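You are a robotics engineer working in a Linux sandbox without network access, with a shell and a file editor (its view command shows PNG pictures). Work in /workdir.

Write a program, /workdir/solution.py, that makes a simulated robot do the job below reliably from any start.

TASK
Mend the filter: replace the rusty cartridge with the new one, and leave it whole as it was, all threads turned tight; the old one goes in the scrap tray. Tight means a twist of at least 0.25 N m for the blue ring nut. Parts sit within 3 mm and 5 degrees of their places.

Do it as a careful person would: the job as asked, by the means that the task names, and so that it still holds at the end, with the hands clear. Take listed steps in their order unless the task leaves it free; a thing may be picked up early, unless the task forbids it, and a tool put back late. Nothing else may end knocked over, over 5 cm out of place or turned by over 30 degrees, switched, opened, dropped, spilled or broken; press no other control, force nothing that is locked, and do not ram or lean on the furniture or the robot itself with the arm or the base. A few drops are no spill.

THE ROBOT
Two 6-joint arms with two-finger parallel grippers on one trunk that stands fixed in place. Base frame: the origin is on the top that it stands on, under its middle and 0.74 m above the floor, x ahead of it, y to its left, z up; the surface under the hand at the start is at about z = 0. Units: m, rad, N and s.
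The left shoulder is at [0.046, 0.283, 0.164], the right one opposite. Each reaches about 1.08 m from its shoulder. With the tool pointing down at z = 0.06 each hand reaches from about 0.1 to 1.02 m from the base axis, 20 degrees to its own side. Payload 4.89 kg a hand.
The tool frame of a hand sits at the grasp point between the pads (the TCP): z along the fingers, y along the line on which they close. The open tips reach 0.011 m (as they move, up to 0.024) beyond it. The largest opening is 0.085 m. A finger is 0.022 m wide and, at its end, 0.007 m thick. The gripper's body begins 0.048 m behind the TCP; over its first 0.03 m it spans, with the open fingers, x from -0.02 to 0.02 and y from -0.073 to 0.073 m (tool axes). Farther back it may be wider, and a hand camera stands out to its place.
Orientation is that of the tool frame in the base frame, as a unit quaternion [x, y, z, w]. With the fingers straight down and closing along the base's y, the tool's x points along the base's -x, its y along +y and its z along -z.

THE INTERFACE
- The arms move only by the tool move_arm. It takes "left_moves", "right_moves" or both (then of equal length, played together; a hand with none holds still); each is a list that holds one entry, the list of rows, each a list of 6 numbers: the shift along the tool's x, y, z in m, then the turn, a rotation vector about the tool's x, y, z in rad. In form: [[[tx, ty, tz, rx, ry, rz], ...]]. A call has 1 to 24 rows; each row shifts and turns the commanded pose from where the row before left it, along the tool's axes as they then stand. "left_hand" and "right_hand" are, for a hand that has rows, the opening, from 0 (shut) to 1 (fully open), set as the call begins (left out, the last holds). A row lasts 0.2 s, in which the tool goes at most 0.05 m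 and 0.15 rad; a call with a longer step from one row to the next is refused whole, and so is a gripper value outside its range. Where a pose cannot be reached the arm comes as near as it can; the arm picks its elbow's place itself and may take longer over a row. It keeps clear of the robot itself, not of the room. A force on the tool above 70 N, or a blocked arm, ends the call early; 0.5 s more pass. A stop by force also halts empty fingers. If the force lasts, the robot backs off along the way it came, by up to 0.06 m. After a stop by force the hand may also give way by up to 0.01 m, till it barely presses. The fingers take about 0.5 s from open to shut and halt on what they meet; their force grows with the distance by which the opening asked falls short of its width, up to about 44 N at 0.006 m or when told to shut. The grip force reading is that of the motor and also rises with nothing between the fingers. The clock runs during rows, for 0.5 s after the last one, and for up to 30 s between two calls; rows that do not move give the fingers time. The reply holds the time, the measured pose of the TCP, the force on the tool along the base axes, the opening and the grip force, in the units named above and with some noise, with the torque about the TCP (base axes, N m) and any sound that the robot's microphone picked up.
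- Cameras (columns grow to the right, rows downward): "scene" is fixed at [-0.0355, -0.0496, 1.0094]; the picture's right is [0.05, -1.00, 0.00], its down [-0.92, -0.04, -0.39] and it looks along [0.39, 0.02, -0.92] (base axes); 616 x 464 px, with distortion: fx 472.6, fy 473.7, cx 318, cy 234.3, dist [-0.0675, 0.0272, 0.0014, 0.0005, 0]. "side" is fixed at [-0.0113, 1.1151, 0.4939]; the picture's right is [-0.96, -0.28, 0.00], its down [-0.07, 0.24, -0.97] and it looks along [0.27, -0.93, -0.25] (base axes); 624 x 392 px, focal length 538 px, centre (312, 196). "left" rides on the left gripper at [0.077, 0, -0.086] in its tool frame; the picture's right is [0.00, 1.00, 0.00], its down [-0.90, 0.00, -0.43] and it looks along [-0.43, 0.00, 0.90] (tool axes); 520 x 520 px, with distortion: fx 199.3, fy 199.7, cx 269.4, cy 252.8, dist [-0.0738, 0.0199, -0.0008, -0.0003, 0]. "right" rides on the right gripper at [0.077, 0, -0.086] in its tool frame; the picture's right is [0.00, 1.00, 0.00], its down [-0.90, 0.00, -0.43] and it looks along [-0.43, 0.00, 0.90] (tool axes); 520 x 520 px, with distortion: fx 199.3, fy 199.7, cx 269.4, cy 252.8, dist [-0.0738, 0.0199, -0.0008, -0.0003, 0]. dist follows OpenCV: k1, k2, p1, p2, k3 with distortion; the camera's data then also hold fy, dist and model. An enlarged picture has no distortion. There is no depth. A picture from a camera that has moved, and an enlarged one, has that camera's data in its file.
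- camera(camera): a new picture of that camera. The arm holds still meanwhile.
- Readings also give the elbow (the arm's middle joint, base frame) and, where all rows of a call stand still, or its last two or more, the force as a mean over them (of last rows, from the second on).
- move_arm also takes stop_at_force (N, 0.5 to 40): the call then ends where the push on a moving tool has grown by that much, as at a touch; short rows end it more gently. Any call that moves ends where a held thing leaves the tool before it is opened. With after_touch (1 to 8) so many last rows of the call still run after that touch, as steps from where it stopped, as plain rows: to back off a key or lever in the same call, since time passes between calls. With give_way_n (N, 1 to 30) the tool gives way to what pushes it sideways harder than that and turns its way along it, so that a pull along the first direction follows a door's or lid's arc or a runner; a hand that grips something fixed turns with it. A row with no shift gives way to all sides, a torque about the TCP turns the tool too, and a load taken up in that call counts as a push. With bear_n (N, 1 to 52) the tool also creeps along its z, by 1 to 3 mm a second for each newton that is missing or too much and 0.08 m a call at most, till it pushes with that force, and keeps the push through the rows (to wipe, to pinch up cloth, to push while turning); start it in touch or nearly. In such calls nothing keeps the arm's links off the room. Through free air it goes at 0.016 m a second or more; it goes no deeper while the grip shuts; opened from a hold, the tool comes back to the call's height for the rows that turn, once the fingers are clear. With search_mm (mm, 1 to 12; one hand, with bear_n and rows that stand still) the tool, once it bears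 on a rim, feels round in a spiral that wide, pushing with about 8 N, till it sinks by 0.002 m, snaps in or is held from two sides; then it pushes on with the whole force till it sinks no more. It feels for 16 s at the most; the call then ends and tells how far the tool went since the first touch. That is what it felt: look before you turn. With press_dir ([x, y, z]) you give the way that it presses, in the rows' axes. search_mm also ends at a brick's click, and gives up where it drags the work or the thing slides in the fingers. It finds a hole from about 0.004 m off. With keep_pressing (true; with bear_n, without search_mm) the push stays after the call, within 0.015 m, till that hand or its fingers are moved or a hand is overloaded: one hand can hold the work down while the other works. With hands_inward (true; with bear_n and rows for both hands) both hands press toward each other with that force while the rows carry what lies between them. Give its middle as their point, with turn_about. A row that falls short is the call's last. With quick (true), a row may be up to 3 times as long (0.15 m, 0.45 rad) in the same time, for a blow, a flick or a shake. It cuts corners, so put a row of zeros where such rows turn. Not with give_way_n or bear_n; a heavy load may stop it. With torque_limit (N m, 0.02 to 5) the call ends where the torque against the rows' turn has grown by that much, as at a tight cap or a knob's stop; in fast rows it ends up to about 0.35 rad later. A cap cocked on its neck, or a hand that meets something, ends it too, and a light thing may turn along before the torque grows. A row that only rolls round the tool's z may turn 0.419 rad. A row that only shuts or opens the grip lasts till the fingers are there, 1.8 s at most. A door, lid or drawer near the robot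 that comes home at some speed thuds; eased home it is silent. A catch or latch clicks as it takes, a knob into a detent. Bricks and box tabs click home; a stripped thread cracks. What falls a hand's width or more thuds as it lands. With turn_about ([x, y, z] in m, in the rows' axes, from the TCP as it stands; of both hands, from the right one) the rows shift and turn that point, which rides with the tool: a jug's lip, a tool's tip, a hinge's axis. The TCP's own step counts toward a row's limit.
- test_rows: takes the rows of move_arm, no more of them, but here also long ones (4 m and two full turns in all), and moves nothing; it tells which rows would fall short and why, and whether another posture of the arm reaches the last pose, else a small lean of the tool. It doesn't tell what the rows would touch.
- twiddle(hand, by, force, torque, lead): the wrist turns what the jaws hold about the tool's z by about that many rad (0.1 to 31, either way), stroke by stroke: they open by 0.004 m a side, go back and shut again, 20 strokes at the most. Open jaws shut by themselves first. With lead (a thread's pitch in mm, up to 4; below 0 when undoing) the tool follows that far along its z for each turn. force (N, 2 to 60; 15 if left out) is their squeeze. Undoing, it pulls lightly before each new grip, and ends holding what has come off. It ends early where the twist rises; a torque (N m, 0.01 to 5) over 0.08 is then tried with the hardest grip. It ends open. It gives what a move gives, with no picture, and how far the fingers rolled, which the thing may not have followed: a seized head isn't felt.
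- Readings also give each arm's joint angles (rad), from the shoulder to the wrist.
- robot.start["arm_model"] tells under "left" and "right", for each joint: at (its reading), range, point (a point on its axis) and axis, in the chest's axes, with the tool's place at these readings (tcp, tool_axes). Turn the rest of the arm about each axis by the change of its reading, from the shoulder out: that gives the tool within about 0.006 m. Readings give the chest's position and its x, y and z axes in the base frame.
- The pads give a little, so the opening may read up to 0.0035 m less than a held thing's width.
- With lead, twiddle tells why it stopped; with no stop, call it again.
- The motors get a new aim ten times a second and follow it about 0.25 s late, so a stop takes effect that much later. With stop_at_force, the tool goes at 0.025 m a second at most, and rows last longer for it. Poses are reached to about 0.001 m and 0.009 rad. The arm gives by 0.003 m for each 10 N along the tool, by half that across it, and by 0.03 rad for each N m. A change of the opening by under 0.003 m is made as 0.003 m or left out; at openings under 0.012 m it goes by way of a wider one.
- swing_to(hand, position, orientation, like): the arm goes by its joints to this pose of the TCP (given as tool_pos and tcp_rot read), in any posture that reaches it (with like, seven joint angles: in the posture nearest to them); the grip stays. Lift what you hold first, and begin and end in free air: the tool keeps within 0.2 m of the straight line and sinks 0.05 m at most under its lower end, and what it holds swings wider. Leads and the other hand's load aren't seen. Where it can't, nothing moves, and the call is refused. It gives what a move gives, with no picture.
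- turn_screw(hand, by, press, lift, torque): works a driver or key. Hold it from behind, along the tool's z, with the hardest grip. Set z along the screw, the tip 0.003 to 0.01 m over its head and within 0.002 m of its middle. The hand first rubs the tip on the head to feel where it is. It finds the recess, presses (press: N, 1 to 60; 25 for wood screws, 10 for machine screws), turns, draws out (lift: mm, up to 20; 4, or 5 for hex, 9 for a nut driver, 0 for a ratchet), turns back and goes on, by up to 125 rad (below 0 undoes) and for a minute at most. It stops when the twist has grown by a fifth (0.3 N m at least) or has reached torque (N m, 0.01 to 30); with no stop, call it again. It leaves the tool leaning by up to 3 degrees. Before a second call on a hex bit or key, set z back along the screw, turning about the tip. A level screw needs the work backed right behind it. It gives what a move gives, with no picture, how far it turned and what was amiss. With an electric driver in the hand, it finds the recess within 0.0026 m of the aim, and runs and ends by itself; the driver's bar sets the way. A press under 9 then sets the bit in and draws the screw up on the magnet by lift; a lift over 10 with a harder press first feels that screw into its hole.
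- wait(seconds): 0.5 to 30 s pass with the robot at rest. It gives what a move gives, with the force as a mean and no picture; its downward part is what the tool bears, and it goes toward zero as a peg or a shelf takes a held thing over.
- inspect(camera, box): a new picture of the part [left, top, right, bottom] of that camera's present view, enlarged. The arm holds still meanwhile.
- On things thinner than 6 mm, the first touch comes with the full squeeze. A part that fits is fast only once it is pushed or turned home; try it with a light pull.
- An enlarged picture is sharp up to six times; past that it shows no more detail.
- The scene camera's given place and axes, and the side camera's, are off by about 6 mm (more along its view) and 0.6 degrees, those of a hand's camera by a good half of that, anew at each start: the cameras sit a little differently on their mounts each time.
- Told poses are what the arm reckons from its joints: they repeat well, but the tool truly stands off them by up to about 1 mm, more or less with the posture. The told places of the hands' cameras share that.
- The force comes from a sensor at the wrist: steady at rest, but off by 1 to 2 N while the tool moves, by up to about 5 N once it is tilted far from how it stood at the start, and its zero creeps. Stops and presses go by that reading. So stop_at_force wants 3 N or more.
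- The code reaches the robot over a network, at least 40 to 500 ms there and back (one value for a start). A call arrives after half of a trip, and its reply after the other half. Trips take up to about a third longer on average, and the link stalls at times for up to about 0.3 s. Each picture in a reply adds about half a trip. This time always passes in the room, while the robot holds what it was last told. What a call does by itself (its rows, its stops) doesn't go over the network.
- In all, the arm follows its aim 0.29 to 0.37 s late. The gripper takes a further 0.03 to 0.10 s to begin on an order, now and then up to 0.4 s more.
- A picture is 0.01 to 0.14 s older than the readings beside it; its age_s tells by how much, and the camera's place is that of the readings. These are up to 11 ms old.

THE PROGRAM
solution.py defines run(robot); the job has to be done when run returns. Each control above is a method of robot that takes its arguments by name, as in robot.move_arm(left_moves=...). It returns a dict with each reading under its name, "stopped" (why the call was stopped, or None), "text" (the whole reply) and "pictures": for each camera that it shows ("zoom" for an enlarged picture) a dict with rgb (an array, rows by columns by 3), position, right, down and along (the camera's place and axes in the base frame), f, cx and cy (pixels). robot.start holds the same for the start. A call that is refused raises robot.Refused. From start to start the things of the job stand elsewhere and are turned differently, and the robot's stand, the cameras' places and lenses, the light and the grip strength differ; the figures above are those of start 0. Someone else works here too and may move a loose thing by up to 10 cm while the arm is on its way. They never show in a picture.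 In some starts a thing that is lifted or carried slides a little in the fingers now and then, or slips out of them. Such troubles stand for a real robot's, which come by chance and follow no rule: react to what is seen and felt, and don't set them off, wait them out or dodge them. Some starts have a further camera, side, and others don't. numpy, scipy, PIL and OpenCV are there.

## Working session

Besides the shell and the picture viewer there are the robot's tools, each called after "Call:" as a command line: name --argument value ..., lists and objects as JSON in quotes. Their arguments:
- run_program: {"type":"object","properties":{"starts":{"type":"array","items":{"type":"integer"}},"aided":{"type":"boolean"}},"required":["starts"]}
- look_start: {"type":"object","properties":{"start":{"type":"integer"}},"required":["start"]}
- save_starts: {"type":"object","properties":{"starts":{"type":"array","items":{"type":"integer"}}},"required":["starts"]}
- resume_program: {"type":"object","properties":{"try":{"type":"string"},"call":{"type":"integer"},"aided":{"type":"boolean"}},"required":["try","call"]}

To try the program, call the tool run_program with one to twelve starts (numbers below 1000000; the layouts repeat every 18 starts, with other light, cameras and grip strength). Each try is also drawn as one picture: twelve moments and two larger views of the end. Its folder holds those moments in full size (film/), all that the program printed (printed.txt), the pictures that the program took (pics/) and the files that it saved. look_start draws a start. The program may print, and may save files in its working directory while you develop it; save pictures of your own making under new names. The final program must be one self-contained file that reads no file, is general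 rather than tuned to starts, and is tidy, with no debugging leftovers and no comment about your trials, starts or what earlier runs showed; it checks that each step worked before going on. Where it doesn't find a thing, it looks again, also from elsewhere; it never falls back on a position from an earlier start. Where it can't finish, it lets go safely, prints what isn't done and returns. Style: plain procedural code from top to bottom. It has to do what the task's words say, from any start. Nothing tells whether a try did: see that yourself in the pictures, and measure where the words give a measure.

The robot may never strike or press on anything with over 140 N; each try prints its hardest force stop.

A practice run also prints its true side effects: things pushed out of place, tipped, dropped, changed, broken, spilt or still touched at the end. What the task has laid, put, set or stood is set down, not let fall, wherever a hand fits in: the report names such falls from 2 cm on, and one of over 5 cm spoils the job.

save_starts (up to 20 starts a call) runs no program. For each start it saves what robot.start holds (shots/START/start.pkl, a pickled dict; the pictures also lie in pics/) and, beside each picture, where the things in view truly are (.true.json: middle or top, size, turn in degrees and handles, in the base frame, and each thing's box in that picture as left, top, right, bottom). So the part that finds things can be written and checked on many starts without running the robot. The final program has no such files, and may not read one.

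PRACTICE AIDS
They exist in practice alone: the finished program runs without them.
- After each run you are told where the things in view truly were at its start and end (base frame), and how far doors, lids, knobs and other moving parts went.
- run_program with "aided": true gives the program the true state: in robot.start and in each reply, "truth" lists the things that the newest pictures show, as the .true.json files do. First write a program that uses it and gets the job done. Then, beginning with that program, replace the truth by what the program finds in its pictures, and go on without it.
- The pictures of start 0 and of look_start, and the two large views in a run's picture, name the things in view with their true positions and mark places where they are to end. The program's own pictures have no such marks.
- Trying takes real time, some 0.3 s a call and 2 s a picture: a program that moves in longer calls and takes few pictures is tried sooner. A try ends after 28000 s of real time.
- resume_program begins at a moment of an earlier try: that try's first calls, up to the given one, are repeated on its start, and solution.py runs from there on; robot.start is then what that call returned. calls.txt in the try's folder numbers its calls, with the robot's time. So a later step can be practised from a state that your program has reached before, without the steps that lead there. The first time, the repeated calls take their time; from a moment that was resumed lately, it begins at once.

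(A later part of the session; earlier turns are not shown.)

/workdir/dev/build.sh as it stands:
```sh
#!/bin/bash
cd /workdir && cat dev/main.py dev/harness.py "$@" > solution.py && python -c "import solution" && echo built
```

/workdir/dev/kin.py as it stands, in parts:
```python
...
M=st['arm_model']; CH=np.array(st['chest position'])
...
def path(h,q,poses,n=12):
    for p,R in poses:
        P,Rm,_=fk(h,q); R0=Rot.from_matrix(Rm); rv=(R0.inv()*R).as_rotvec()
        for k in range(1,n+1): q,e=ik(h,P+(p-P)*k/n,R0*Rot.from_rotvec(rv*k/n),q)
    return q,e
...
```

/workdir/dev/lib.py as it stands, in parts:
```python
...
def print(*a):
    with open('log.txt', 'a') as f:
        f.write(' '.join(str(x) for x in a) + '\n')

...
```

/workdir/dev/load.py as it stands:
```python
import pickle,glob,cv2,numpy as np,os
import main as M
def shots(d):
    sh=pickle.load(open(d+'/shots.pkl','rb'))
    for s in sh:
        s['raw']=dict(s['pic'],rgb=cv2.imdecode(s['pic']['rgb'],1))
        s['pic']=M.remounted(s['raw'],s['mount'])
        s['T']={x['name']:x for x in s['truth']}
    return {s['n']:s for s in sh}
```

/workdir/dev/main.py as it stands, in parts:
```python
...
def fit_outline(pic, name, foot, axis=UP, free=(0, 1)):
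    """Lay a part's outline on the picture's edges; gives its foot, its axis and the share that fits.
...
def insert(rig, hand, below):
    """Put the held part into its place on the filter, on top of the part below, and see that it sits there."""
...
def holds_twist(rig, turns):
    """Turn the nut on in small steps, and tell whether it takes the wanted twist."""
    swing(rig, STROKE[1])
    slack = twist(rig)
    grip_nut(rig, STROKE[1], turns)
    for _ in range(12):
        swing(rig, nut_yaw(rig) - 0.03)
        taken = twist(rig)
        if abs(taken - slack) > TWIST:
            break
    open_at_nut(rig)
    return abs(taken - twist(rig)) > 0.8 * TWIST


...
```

```bash
cd /workdir && sed -i 's/if abs(taken - slack) > TWIST:/if taken - slack > TWIST:/; s/return abs(taken - twist(rig)) > 0.8 \* TWIST/return taken - twist(rig) > 0.8 * TWIST/' dev/main.py && dev/build.sh && cat > dev/inhand.py <<'E'
import sys,glob; sys.path.insert(0,'/workdir/dev')
import load,numpy as np,main as M
np.set_printoptions(precision=1,suppress=True,linewidth=200)
for d in sorted(sum((glob.glob('/workdir/runs/'+a+'*') for a in sys.argv[1:]),[])):
    out=[]
    for n,s in load.shots(d).items():
        if s['held'] and s['kind']=='inspect':
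            p,R=s['pose']; f=p+R.apply(s['grasp'])-(0.006 if s['held']=='dome' else 0)*M.UP
            g,_,q=M.fit_outline(s['pic'],s['held'],f,free=(1,2))
            out.append(f"{s['held'][0]}{n}:{(g-f)[2]*1e3:.0f}/{q*10:.0f}")
    print(d[-8:],*out)
E
python dev/inhand.py 018; sed -n '/> insert right plug/,/> release/p' runs/018_start102/log.txt | cut -c1-250 | grep -v inspect; python - <<'E'
import pickle
d=pickle.load(open('/workdir/shots/0/start.pkl','rb'))
for j in d['arm_model']['right']['joints'] if isinstance(d['arm_model']['right'],dict) and 'joints' in d['arm_model']['right'] else [d['arm_model']['right']]: print(j)
E
cat dev/kin.py
```

```text
built
start101 d111:-3/7 d116:-4/9 p129:-1/6 p134:0/6 r151:-1/8 r155:-1/8 r158:-2/9 n177:-1/8 n180:-0/9 p199:0/6 p203:1/6 d218:-1/8 d221:-1/7
start102 d110:-4/8 d115:-4/10 p128:-2/5 p132:-0/5 r150:-1/8 r155:-1/8 r158:-1/8 n177:0/8 n180:1/9 p200:1/6 p203:-0/5 d220:-1/9 d226:-1/8
start103 d111:-2/8 d116:-2/10 p129:-3/5 p133:-1/5 r149:-1/10 r155:-1/10 r158:-1/9 n177:-0/9 n181:-0/8 p200:-1/5 p204:-0/5 d219:-1/9 d223:0/9
start104 d109:-2/8 d115:-3/10 p128:-0/5 p132:0/5 r148:-0/9 r151:-0/9 r154:-0/9 n173:0/8 n177:0/8 p196:-0/5 p200:-0/5 d215:-0/9 d219:-0/9
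start105 d109:-2/8 d113:-2/10 p126:-1/5 p130:-1/5 r144:-0/9 r150:-1/9 r153:-1/9 n174:0/9 n178:-0/8 p197:1/5 p201:1/5 d216:-1/9 d221:-0/9
start106 d110:-3/8 d115:-3/10 p128:-1/5 p132:0/6 r148:-1/9 r151:-0/8 r154:0/8 n173:-1/8 n178:-0/8 p197:-0/6 p221:0/6 p225:-0/6 d242:-0/9 d245:1/9
> insert right plug
  #221 t426 r 7 [0.4299 -0.1152 0.2240] R[0.1 -0.2 -0.0] F [0.4 -0.3 -0.7] Tz -0.02 w 0.0402 gf 30.6  
  #222 t428 r 9 [0.3023 0.0046 0.2237] R[0.1 0.3 0.0] F [0.5 -0.8 -0.6] Tz 0.0 w 0.0402 gf 31.1  
  #223 t430 r 2 [0.3024 0.0034 0.2244] R[0.0 0.2 0.0] F [0.5 -0.7 -0.4] Tz -0.01 w 0.0402 gf 31.1  
  #224 t431 r 2 [0.3005 0.0049 0.2243] R[0.0 -0.3 0.0] F [0.8 -0.7 -0.4] Tz 0.03 w 0.0402 gf 31.2  
  #225 t432 r 2 [0.3011 0.0036 0.2237] R[0.0 -0.3 0.0] F [0.4 -0.6 -0.3] Tz 0.01 w 0.0402 gf 31.3  
  #227 t436 r 24 [0.3014 0.0038 0.1814] R[-0.1 -0.2 0.0] F [0.8 -0.5 0.4] Tz 0.03 w 0.0402 gf 31.6 {'stop_at_force': 4} ["stopped in row 12 (right hand): the force on the tool changed by as much as was asked; the commanded pose now lies on the row's 
  = lower right [0.3012 0.0042 0.0560] -> 0.0624
  #228 t450 r 4 [0.2971 0.0059 0.1179] R[-0.6 -0.8 0.7] F [3.2 -0.3 0.1] Tz 0.01 w 0.0402 gf 31.0 {'bear_n': 8, 'search_mm': 4} ['the right tool went since the first touch: [-0.0041, 0.0021, 0.0002]', 'stopped in row 4 (right hand): it sank and bears
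  > release right
{'at': [0.04747, -0.11449, 0.0, 1.59261, 1.4776, 1.57045, 0.04852], 'range': [[-2.96706, 2.96706], [-1.65806, 1.95477], [0.0, 0.0], [0.03491, 2.86234], [-1.15192, 4.76475], [-2.96706, 2.96706], [-3.05433, 3.05433]], 'point': [[0.06, -0.42, 0.0], [0.0535, -0.2822, 0.0], [0.0535, -0.2822, 0.0], [0.0112, -0.4153, 0.4223], [0.401, -0.3968, 0.4585], [0.395, -0.2699, 0.4585], [0.4948, -0.2652, 0.3585]], 'axis': [[0.0, 0.0, 1.0], [-0.0474, 0.9989, 0.0], [0.0, 0.0, 0.0], [-0.0474, 0.9989, 0.0], [0.0474, -0.9989, 0.0], [-0.9989, -0.0474, 0.0006], [-0.0006, 0.0003, -1.0]], 'slides': [False, False, False, False, False, False, False], 'tcp': [0.4948, -0.2651, 0.2164], 'tool_axes': [[-1.0, 0.001, 0.0006], [0.001, 1.0, 0.0003], [-0.0006, 0.0003, -1.0]]}
import numpy as np, pickle
from scipy.spatial.transform import Rotation as Rot
from scipy.optimize import least_squares
st=pickle.load(open('/workdir/shots/0/start.pkl','rb'))
M=st['arm_model']; CH=np.array(st['chest position'])
DOWN = Rot.from_quat([0, 1, 0, 0])
def ori(yaw=0.0, tilt=0.0):
    return Rot.from_euler('z', yaw) * Rot.from_euler('y', -tilt) * DOWN
def fk(h,q):
    m=M[h]; R=np.eye(3); t=np.zeros(3); pts=[]
    for i in range(7):
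        p=np.array(m['point'][i]); pts.append(R@p+t+CH)
        Ri=Rot.from_rotvec(np.array(m['axis'][i])*(q[i]-m['at'][i])).as_matrix()
        t=t+R@(p-Ri@p); R=R@Ri
    return R@np.array(m['tcp'])+t+CH, R@np.array(m['tool_axes']).T, np.array(pts)
def ik(h,p,R,q0):
    idx=[0,1,3,4,5,6]
    def f(x):
        q=np.zeros(7); q[idx]=x; P,Rm,_=fk(h,q)
        return np.r_[P-p,0.3*Rot.from_matrix(Rm@R.as_matrix().T).as_rotvec()]
    s=least_squares(f,np.array(q0)[idx],method='lm'); q=np.zeros(7); q[idx]=s.x
    return q,np.abs(s.fun).max()
def path(h,q,poses,n=12):
    for p,R in poses:
        P,Rm,_=fk(h,q); R0=Rot.from_matrix(Rm); rv=(R0.inv()*R).as_rotvec()
        for k in range(1,n+1): q,e=ik(h,P+(p-P)*k/n,R0*Rot.from_rotvec(rv*k/n),q)
    return q,e
if __name__=='__main__':
    np.set_printoptions(precision=2,suppress=True,linewidth=200)
    for h,F in (('right',(0.25,-0.045)),('right',(0.3,0.055))):
      for tilt,y0 in ((-45,0),(45,60)):
        print(h,F,tilt)
        p=np.array([*F,0.07])
        q0,e=path(h,np.array(M[h]['at']),[(p,ori()),(p,ori(np.radians(y0),np.radians(tilt)))])
        out={}
        for sg in (1,-1):
            q=q0.copy()
            for y in range(y0,y0+sg*181,sg*10):
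                q,e=ik(h,p,ori(np.radians(y),np.radians(tilt)),q)
                rg=np.array(M[h]['range']); ok=((q>=rg[:,0]-1e-3)&(q<=rg[:,1]+1e-3)).all()
                if not ok or e>1e-3: out[y]=('X',q,None); break
                if y%30==0: out[y]=('',q,fk(h,q)[2])
        for y in sorted(out): 
            o=out[y]; print('  ',y,o[0],o[1][[0,1,3,4,5,6]], '' if o[2] is None else (o[2][4],o[2][5]))
```

Call:
run_program --starts '[107,108,109,110,111,112,113,114,115,116,117,118]'

```text
start 107: the program ran to its end; ended at 978 s after 579 calls; force stops 0; side effects: none; picture: runs/019_start107/film.png
truly, at the start (base frame, m): new cartridge middle [0.226, 0.193, 0.045], turned 16.0 degrees; red end plug middle [0.3, 0.005, 0.124], turned -90.0 degrees; clear filter dome middle [0.3, 0.005, 0.1], turned -90.0 degrees; blue ring nut middle [0.3, 0.005, 0.058], turned -90.0 degrees; rusty cartridge middle [0.3, 0.005, 0.086], turned -90.0 degrees; scrap tray top [0.305, -0.22, 0.016], turned -90.0 degrees; water filter leaflet middle [0.624, 0.015, 0.133], turned -90.0 degrees; water filter work board middle [0.35, 0.005, 0.011], turned -90.0 degrees; brass filter head middle [0.3, 0.005, 0.042], turned -90.0 degrees
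truly, at the end (base frame, m): new cartridge middle [0.3, 0.006, 0.086], turned 13.0 degrees; red end plug middle [0.3, 0.006, 0.124], turned -91.0 degrees; clear filter dome middle [0.3, 0.005, 0.1], turned -90.0 degrees; blue ring nut middle [0.3, 0.006, 0.058], turned 44.0 degrees; rusty cartridge middle [0.313, -0.219, 0.049], turned -89.0 degrees; scrap tray top [0.305, -0.219, 0.016], turned -90.0 degrees; scrap tray middle [0.305, -0.219, 0.027], turned -90.0 degrees
truly, parts that move: boot dryer key slides from 0 (shut) to 4 (open) mm: -0 at the start, -0 to -0 on the way, -0 at the end

start 108: the program ran to its end; ended at 624 s after 303 calls; force stops 0; side effects: none; picture: runs/019_start108/film.png
truly, at the start (base frame, m): new cartridge middle [0.236, 0.162, 0.045], turned 150.0 degrees; red end plug middle [0.25, 0.005, 0.124], turned -90.0 degrees; clear filter dome middle [0.25, 0.005, 0.1], turned -90.0 degrees; blue ring nut middle [0.25, 0.005, 0.058], turned -90.0 degrees; rusty cartridge middle [0.25, 0.005, 0.086], turned -90.0 degrees; scrap tray top [0.255, -0.22, 0.016], turned -90.0 degrees; water filter leaflet middle [0.579, 0.04, 0.133], turned -90.0 degrees; scrap tray middle [0.255, -0.22, 0.027], turned -90.0 degrees
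truly, at the end (base frame, m): new cartridge middle [0.251, 0.005, 0.086], turned 148.0 degrees; red end plug middle [0.251, 0.005, 0.124], turned -73.0 degrees; clear filter dome middle [0.251, 0.005, 0.099], turned -91.0 degrees; blue ring nut middle [0.25, 0.005, 0.058], turned 46.0 degrees; rusty cartridge middle [0.263, -0.219, 0.049], turned -89.0 degrees; scrap tray top [0.255, -0.22, 0.016], turned -90.0 degrees; scrap tray middle [0.255, -0.22, 0.027], turned -90.0 degrees

start 109: the program ran to its end; ended at 670 s after 301 calls; force stops 0; side effects: none; picture: runs/019_start109/film.png
truly, at the start (base frame, m): new cartridge middle [0.222, 0.195, 0.045], turned -8.0 degrees; red end plug middle [0.3, 0.005, 0.124], turned -90.0 degrees; clear filter dome middle [0.3, 0.005, 0.1], turned -90.0 degrees; blue ring nut middle [0.3, 0.005, 0.058], turned -90.0 degrees; rusty cartridge middle [0.3, 0.005, 0.086], turned -90.0 degrees; scrap tray top [0.305, -0.22, 0.016], turned -90.0 degrees; water filter leaflet middle [0.632, 0.016, 0.133], turned -90.0 degrees; scrap tray middle [0.305, -0.22, 0.027], turned -90.0 degrees; water filter work board middle [0.35, 0.005, 0.011], turned -90.0 degrees; brass filter head middle [0.3, 0.005, 0.042], turned -90.0 degrees
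truly, at the end (base frame, m): new cartridge middle [0.3, 0.005, 0.086], turned -11.0 degrees; red end plug middle [0.3, 0.005, 0.124], turned -91.0 degrees; clear filter dome middle [0.3, 0.005, 0.1], turned -81.0 degrees; blue ring nut middle [0.3, 0.005, 0.058], turned 45.0 degrees; rusty cartridge middle [0.312, -0.221, 0.049], turned -90.0 degrees; scrap tray top [0.305, -0.22, 0.016], turned -90.0 degrees; scrap tray middle [0.305, -0.22, 0.027], turned -90.0 degrees

start 110: the program ran to its end; ended at 571 s after 295 calls; force stops 0; side effects: none; picture: runs/019_start110/film.png
truly, at the start (base frame, m): new cartridge middle [0.246, 0.184, 0.045], turned -30.0 degrees; red end plug middle [0.3, -0.045, 0.124], turned -90.0 degrees; clear filter dome middle [0.3, -0.045, 0.1], turned -90.0 degrees; blue ring nut middle [0.3, -0.045, 0.058], turned -90.0 degrees; rusty cartridge middle [0.3, -0.045, 0.086], turned -90.0 degrees; scrap tray top [0.305, -0.27, 0.016], turned -90.0 degrees; water filter leaflet middle [0.622, -0.045, 0.133], turned -90.0 degrees; scrap tray middle [0.305, -0.27, 0.027], turned -90.0 degrees; water filter work board middle [0.35, -0.045, 0.011], turned -90.0 degrees; brass filter head middle [0.3, -0.045, 0.042], turned -90.0 degrees
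truly, at the end (base frame, m): new cartridge middle [0.299, -0.045, 0.086], turned -32.0 degrees; red end plug middle [0.299, -0.045, 0.124], turned -91.0 degrees; clear filter dome middle [0.299, -0.045, 0.1], turned -87.0 degrees; blue ring nut middle [0.3, -0.045, 0.058], turned 51.0 degrees; rusty cartridge middle [0.31, -0.269, 0.049], turned -89.0 degrees; scrap tray top [0.305, -0.27, 0.016], turned -90.0 degrees; scrap tray middle [0.305, -0.27, 0.027], turned -90.0 degrees

start 111: the program ran to its end; ended at 595 s after 303 calls; force stops 0; side effects: none; picture: runs/019_start111/film.png
truly, at the start (base frame, m): new cartridge middle [0.183, 0.2, 0.045], turned -50.0 degrees; red end plug middle [0.25, 0.055, 0.124], turned -90.0 degrees; clear filter dome middle [0.25, 0.055, 0.1], turned -90.0 degrees; blue ring nut middle [0.25, 0.055, 0.058], turned -90.0 degrees; rusty cartridge middle [0.25, 0.055, 0.086], turned -90.0 degrees; scrap tray top [0.255, -0.17, 0.016], turned -90.0 degrees; water filter leaflet middle [0.571, -0.027, 0.133], turned -90.0 degrees
truly, at the end (base frame, m): new cartridge middle [0.25, 0.055, 0.086], turned -51.0 degrees; red end plug middle [0.25, 0.055, 0.124], turned -91.0 degrees; clear filter dome middle [0.25, 0.054, 0.1], turned -87.0 degrees; blue ring nut middle [0.25, 0.055, 0.058], turned 42.0 degrees; rusty cartridge middle [0.255, -0.17, 0.049], turned -83.0 degrees; scrap tray top [0.255, -0.17, 0.016], turned -90.0 degrees; scrap tray middle [0.255, -0.17, 0.027], turned -90.0 degrees

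start 112: the program ran to its end; ended at 955 s after 587 calls; force stops 0; side effects: none; picture: runs/019_start112/film.png
truly, at the start (base frame, m): new cartridge middle [0.205, 0.228, 0.045], turned 136.0 degrees; red end plug middle [0.3, 0.055, 0.124], turned -90.0 degrees; clear filter dome middle [0.3, 0.055, 0.1], turned -90.0 degrees; blue ring nut middle [0.3, 0.055, 0.058], turned -90.0 degrees; rusty cartridge middle [0.3, 0.055, 0.086], turned -90.0 degrees; scrap tray top [0.305, -0.17, 0.016], turned -90.0 degrees; water filter leaflet middle [0.626, 0.056, 0.133], turned -91.0 degrees; scrap tray middle [0.305, -0.17, 0.027], turned -90.0 degrees; brass filter head middle [0.3, 0.055, 0.042], turned -90.0 degrees; water filter work board middle [0.35, 0.055, 0.011], turned -90.0 degrees
truly, at the end (base frame, m): new cartridge middle [0.299, 0.054, 0.086], turned 135.0 degrees; red end plug middle [0.299, 0.054, 0.124], turned -91.0 degrees; clear filter dome middle [0.299, 0.054, 0.1], turned -88.0 degrees; blue ring nut middle [0.299, 0.055, 0.058], turned 52.0 degrees; rusty cartridge middle [0.313, -0.171, 0.049], turned -90.0 degrees; scrap tray top [0.304, -0.17, 0.016], turned -90.0 degrees; scrap tray middle [0.304, -0.17, 0.027], turned -90.0 degrees

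start 113: the program ran to its end; ended at 628 s after 306 calls; force stops 0; side effects: none; picture: runs/019_start113/film.png
truly, at the start (base frame, m): new cartridge middle [0.21, 0.172, 0.045], turned 16.0 degrees; red end plug middle [0.25, -0.045, 0.124], turned -90.0 degrees; clear filter dome middle [0.25, -0.045, 0.1], turned -90.0 degrees; blue ring nut middle [0.25, -0.045, 0.058], turned -90.0 degrees; rusty cartridge middle [0.25, -0.045, 0.086], turned -90.0 degrees; scrap tray top [0.255, -0.27, 0.016], turned -90.0 degrees; water filter leaflet middle [0.572, -0.045, 0.133], turned -90.0 degrees; brass filter head middle [0.25, -0.045, 0.042], turned -90.0 degrees; water filter work board middle [0.3, -0.045, 0.011], turned -90.0 degrees
truly, at the end (base frame, m): new cartridge middle [0.25, -0.045, 0.086], turned 38.0 degrees; red end plug middle [0.25, -0.045, 0.124], turned -60.0 degrees; clear filter dome middle [0.25, -0.045, 0.099], turned -84.0 degrees; blue ring nut middle [0.25, -0.045, 0.058], turned 68.0 degrees; rusty cartridge middle [0.264, -0.27, 0.049], turned -89.0 degrees; scrap tray top [0.255, -0.27, 0.016], turned -90.0 degrees; scrap tray middle [0.255, -0.27, 0.027], turned -90.0 degrees

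start 114: the program ran to its end; ended at 589 s after 306 calls; force stops 0; side effects: none; picture: runs/019_start114/film.png
truly, at the start (base frame, m): new cartridge middle [0.269, 0.159, 0.045], turned -136.0 degrees; red end plug middle [0.3, 0.005, 0.124], turned -90.0 degrees; clear filter dome middle [0.3, 0.005, 0.1], turned -90.0 degrees; blue ring nut middle [0.3, 0.005, 0.058], turned -90.0 degrees; rusty cartridge middle [0.3, 0.005, 0.086], turned -90.0 degrees; scrap tray top [0.305, -0.22, 0.016], turned -90.0 degrees; water filter leaflet middle [0.622, 0.005, 0.133], turned -90.0 degrees; scrap tray middle [0.305, -0.22, 0.027], turned -90.0 degrees; water filter work board middle [0.35, 0.005, 0.011], turned -90.0 degrees; brass filter head middle [0.3, 0.005, 0.042], turned -90.0 degrees
truly, at the end (base frame, m): new cartridge middle [0.299, 0.005, 0.086], turned -137.0 degrees; red end plug middle [0.299, 0.005, 0.124], turned -89.0 degrees; clear filter dome middle [0.3, 0.005, 0.099], turned -91.0 degrees; blue ring nut middle [0.3, 0.005, 0.058], turned 46.0 degrees; rusty cartridge middle [0.312, -0.22, 0.049], turned -89.0 degrees; scrap tray top [0.305, -0.22, 0.016], turned -90.0 degrees; scrap tray middle [0.305, -0.22, 0.027], turned -90.0 degrees

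start 115: the program ran to its end; ended at 648 s after 311 calls; force stops 0; side effects: none; picture: runs/019_start115/film.png
truly, at the start (base frame, m): new cartridge middle [0.179, 0.19, 0.045], turned 123.0 degrees; red end plug middle [0.25, 0.055, 0.124], turned -90.0 degrees; clear filter dome middle [0.25, 0.055, 0.1], turned -90.0 degrees; blue ring nut middle [0.25, 0.055, 0.058], turned -90.0 degrees; rusty cartridge middle [0.25, 0.055, 0.086], turned -90.0 degrees; scrap tray top [0.255, -0.17, 0.016], turned -90.0 degrees; water filter leaflet middle [0.572, 0.055, 0.133], turned -90.0 degrees; scrap tray middle [0.255, -0.17, 0.027], turned -90.0 degrees; water filter work board middle [0.3, 0.055, 0.011], turned -90.0 degrees; brass filter head middle [0.25, 0.055, 0.042], turned -90.0 degrees
truly, at the end (base frame, m): new cartridge middle [0.25, 0.055, 0.086], turned 121.0 degrees; red end plug middle [0.25, 0.054, 0.124], turned -91.0 degrees; clear filter dome middle [0.25, 0.055, 0.099], turned -91.0 degrees; blue ring nut middle [0.25, 0.055, 0.058], turned 48.0 degrees; rusty cartridge middle [0.263, -0.169, 0.049], turned -89.0 degrees; scrap tray top [0.255, -0.17, 0.016], turned -90.0 degrees; scrap tray middle [0.255, -0.17, 0.027], turned -90.0 degrees

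start 116: the program ran to its end; ended at 1016 s after 651 calls; force stops 0; side effects: none; picture: runs/019_start116/film.png
truly, at the start (base frame, m): new cartridge middle [0.253, 0.215, 0.045], turned -162.0 degrees; red end plug middle [0.3, 0.005, 0.124], turned -90.0 degrees; clear filter dome middle [0.3, 0.005, 0.1], turned -90.0 degrees; blue ring nut middle [0.3, 0.005, 0.058], turned -90.0 degrees; rusty cartridge middle [0.3, 0.005, 0.086], turned -90.0 degrees; scrap tray top [0.305, -0.22, 0.016], turned -90.0 degrees; water filter leaflet middle [0.628, 0.023, 0.133], turned -90.0 degrees; scrap tray middle [0.305, -0.22, 0.027], turned -90.0 degrees
truly, at the end (base frame, m): new cartridge middle [0.3, 0.005, 0.086], turned -165.0 degrees; red end plug middle [0.3, 0.005, 0.124], turned -91.0 degrees; clear filter dome middle [0.301, 0.005, 0.1], turned -90.0 degrees; blue ring nut middle [0.3, 0.005, 0.058], turned 47.0 degrees; rusty cartridge middle [0.312, -0.222, 0.049], turned -89.0 degrees; scrap tray top [0.305, -0.22, 0.016], turned -90.0 degrees; scrap tray middle [0.305, -0.22, 0.027], turned -90.0 degrees

start 117: the program ran to its end; ended at 631 s after 304 calls; force stops 0; side effects: none; picture: runs/019_start117/film.png
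truly, at the start (base frame, m): new cartridge middle [0.218, 0.222, 0.045], turned 131.0 degrees; red end plug middle [0.3, 0.005, 0.124], turned -90.0 degrees; clear filter dome middle [0.3, 0.005, 0.1], turned -90.0 degrees; blue ring nut middle [0.3, 0.005, 0.058], turned -90.0 degrees; rusty cartridge middle [0.3, 0.005, 0.086], turned -90.0 degrees; scrap tray top [0.305, -0.22, 0.016], turned -90.0 degrees; water filter leaflet middle [0.631, 0.007, 0.133], turned -89.0 degrees; scrap tray middle [0.305, -0.22, 0.027], turned -90.0 degrees; water filter work board middle [0.35, 0.005, 0.011], turned -90.0 degrees; brass filter head middle [0.3, 0.005, 0.042], turned -90.0 degrees
truly, at the end (base frame, m): new cartridge middle [0.3, 0.006, 0.086], turned 130.0 degrees; red end plug middle [0.3, 0.005, 0.124], turned -90.0 degrees; clear filter dome middle [0.3, 0.006, 0.1], turned -89.0 degrees; blue ring nut middle [0.3, 0.005, 0.058], turned 49.0 degrees; rusty cartridge middle [0.314, -0.222, 0.049], turned -88.0 degrees; scrap tray top [0.305, -0.22, 0.016], turned -90.0 degrees; scrap tray middle [0.305, -0.22, 0.027], turned -90.0 degrees

start 118: the program ran to its end; ended at 539 s after 303 calls; force stops 0; side effects: none; picture: runs/019_start118/film.png
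truly, at the start (base frame, m): new cartridge middle [0.263, 0.248, 0.045], turned -66.0 degrees; red end plug middle [0.3, 0.055, 0.124], turned -90.0 degrees; clear filter dome middle [0.3, 0.055, 0.1], turned -90.0 degrees; blue ring nut middle [0.3, 0.055, 0.058], turned -90.0 degrees; rusty cartridge middle [0.3, 0.055, 0.086], turned -90.0 degrees; scrap tray top [0.305, -0.17, 0.016], turned -90.0 degrees; water filter leaflet middle [0.622, 0.055, 0.133], turned -90.0 degrees; scrap tray middle [0.305, -0.17, 0.027], turned -90.0 degrees; water filter work board middle [0.35, 0.055, 0.011], turned -90.0 degrees; boot dryer key middle [0.636, 0.79, 0.19], slid to -0.0 (shut 0.0, open 0.004); brass filter head middle [0.3, 0.055, 0.042], turned -90.0 degrees
truly, at the end (base frame, m): new cartridge middle [0.299, 0.055, 0.086], turned -67.0 degrees; red end plug middle [0.299, 0.055, 0.124], turned -79.0 degrees; clear filter dome middle [0.299, 0.054, 0.099], turned -91.0 degrees; blue ring nut middle [0.3, 0.055, 0.058], turned 46.0 degrees; rusty cartridge middle [0.314, -0.17, 0.049], turned -89.0 degrees; scrap tray top [0.305, -0.17, 0.016], turned -90.0 degrees; scrap tray middle [0.305, -0.17, 0.027], turned -90.0 degrees
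truly, parts that move: boot dryer key slides from 0 (shut) to 4 (open) mm: -0 at the start, -0 to -0 on the way, -0 at the end
```

```bash
cd /workdir; ls; ls runs | tail -30; wc dev/main.py; cat dev/harness.py
```

```text
dev
m1.png
m2.png
pics
runs
shots
solution.py
start0
010_start14
010_start7
010_start8
010_start9
011_start0
012_start0
013_start0
014_start1
015_start21
016_start22
017_start22
017_start23
018_start101
018_start102
018_start103
018_start104
018_start105
018_start106
019_start107
019_start108
019_start109
019_start110
019_start111
019_start112
019_start113
019_start114
019_start115
019_start116
019_start117
019_start118
  716  3794 29934 dev/main.py


# ---- dev harness (not part of the final program)
import pickle as _pickle, traceback as _tb
_depth = [0]
_rig = [None]
_shots = []
def _log(*a):
    with open('log.txt', 'a') as f:
        f.write('  ' * _depth[0] + ' '.join(str(x) for x in a) + '\n')
def _f(a, n=4):
    if isinstance(a, Rotation):
        return 'R' + _f(np.degrees((a * DOWN.inv()).as_euler('xyz')), 1)
    if isinstance(a, np.ndarray) and a.ndim > 1:
        return ''
    if isinstance(a, np.ndarray):
        return '[' + ' '.join(f'{x:.{n}f}' for x in a.ravel()) + ']'
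    if isinstance(a, (float, np.floating)):
        return f'{a:.{n}f}'
    if isinstance(a, (tuple, list)):
        return '(' + ', '.join(_f(x, n) for x in a) + ')' if len(a) < 5 else '(..)'
    if isinstance(a, (dict, SimpleNamespace)):
        return ''
    return getattr(a, '__name__', str(a))
def _things(r):
    t = r.get('truth')
    if t is None:
        return []
    return [x for x in (t['things'] if isinstance(t, dict) else t) if 'centre' in x and 'leaflet' not in x['name']]
def _wrap(name):
    fn = globals().get(name)
    if fn is None:
        return
    def inner(*a, **k):
        head = name + ' ' + ' '.join(s for s in map(_f, a) if s)
        if name in _BIG:
            _log('>', head)
            _depth[0] += 1
        try:
            out = fn(*a, **k)
        except Exception as e:
            _log('!!', name, repr(e))
            raise
        finally:
            if name in _BIG:
                _depth[0] -= 1
        if name not in _BIG or out is not None:
            _log('=', head, '->', _f(out))
        return out
    inner.__name__ = name
    globals()[name] = inner
_BIG = '''survey calibrate search find pick_up release set_down insert undo_nut do_up_nut holds_twist let_go prepare unscrew remove_dome remove_plug scrap_cartridge fit_part screw_tight'''.split()
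for _n in _BIG + 'spot fit_outline camera_mount twist find_board lower free_spot'.split():
    _wrap(_n)
class _Robot:
    def __init__(self, robot):
        self._r = robot
        self._n = 0
        self.start = robot.start
        self.Refused = robot.Refused
    def __getattr__(self, name):
        fn = getattr(self._r, name)
        def call(**k):
            r = fn(**k)
            self._n += 1
            if name == 'move_arm':
                h = 'left' if 'left_moves' in k else 'right'
                rows = np.array(k[h + '_moves'][0])
                opt = {a: round(b, 3) if isinstance(b, float) else b for a, b in k.items() if 'moves' not in a}
                extra = [l[:150] for l in r['text'].split('\n') if not l.startswith(('left_', 'right_', 'chest', 'time', 'right joints', 'left joints', 'truth'))]
                _log(f'#{self._n}', f"t{r['time']:.0f}", h[0], len(rows), _f(np.array(r[h + '_tool_pos'])), _f(Rotation.from_quat(r[h + '_tcp_rot'])), 'F', _f(np.array(r[h + '_force']), 1),
                     'Tz', r[h + '_wrist_torque'][2], 'w', r[h + '_gripper_width'], 'gf', r[h + '_grasp_force'], opt or '', extra or '')
                if r['stopped'] and _things(r):
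                    _log('   truth', '; '.join(f"{x['name'].split()[0]} {x['centre']} {x.get('tilt')}" for x in _things(r)))
            elif name in ('camera', 'inspect'):
                _log(f'#{self._n}', name, k, '; '.join(f"{x['name'].split()[0]} {x['centre']} {x.get('tilt')}" for x in _things(r)))
                h = k['camera']
                rig = _rig[0]
                _shots.append(dict(n=self._n, kind=name, camera=h, pic=list(r['pictures'].values())[0], truth=_things(r),
                                   mount=rig.mount.get(h, np.zeros(6)).copy(), held=rig.held, grasp=rig.grasp, axis=rig.axis, board=rig.board, place=dict(rig.place),
                                   pose=pose(rig, h) if h in REST else None))
            return r
        return call
_Namespace = SimpleNamespace
class SimpleNamespace(_Namespace):
    def __init__(self, **k):
        super().__init__(**k)
        _rig[0] = self
_run = run
def run(robot):
    try:
        _run(_Robot(robot))
    except Exception:
        _log(_tb.format_exc())
        print(_tb.format_exc().strip().split('\n')[-1])
    for s in _shots:
        s['pic'] = dict(s['pic'], rgb=cv2.imencode('.png', s['pic']['rgb'])[1])
    _pickle.dump(_shots, open('shots.pkl', 'wb'))
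```

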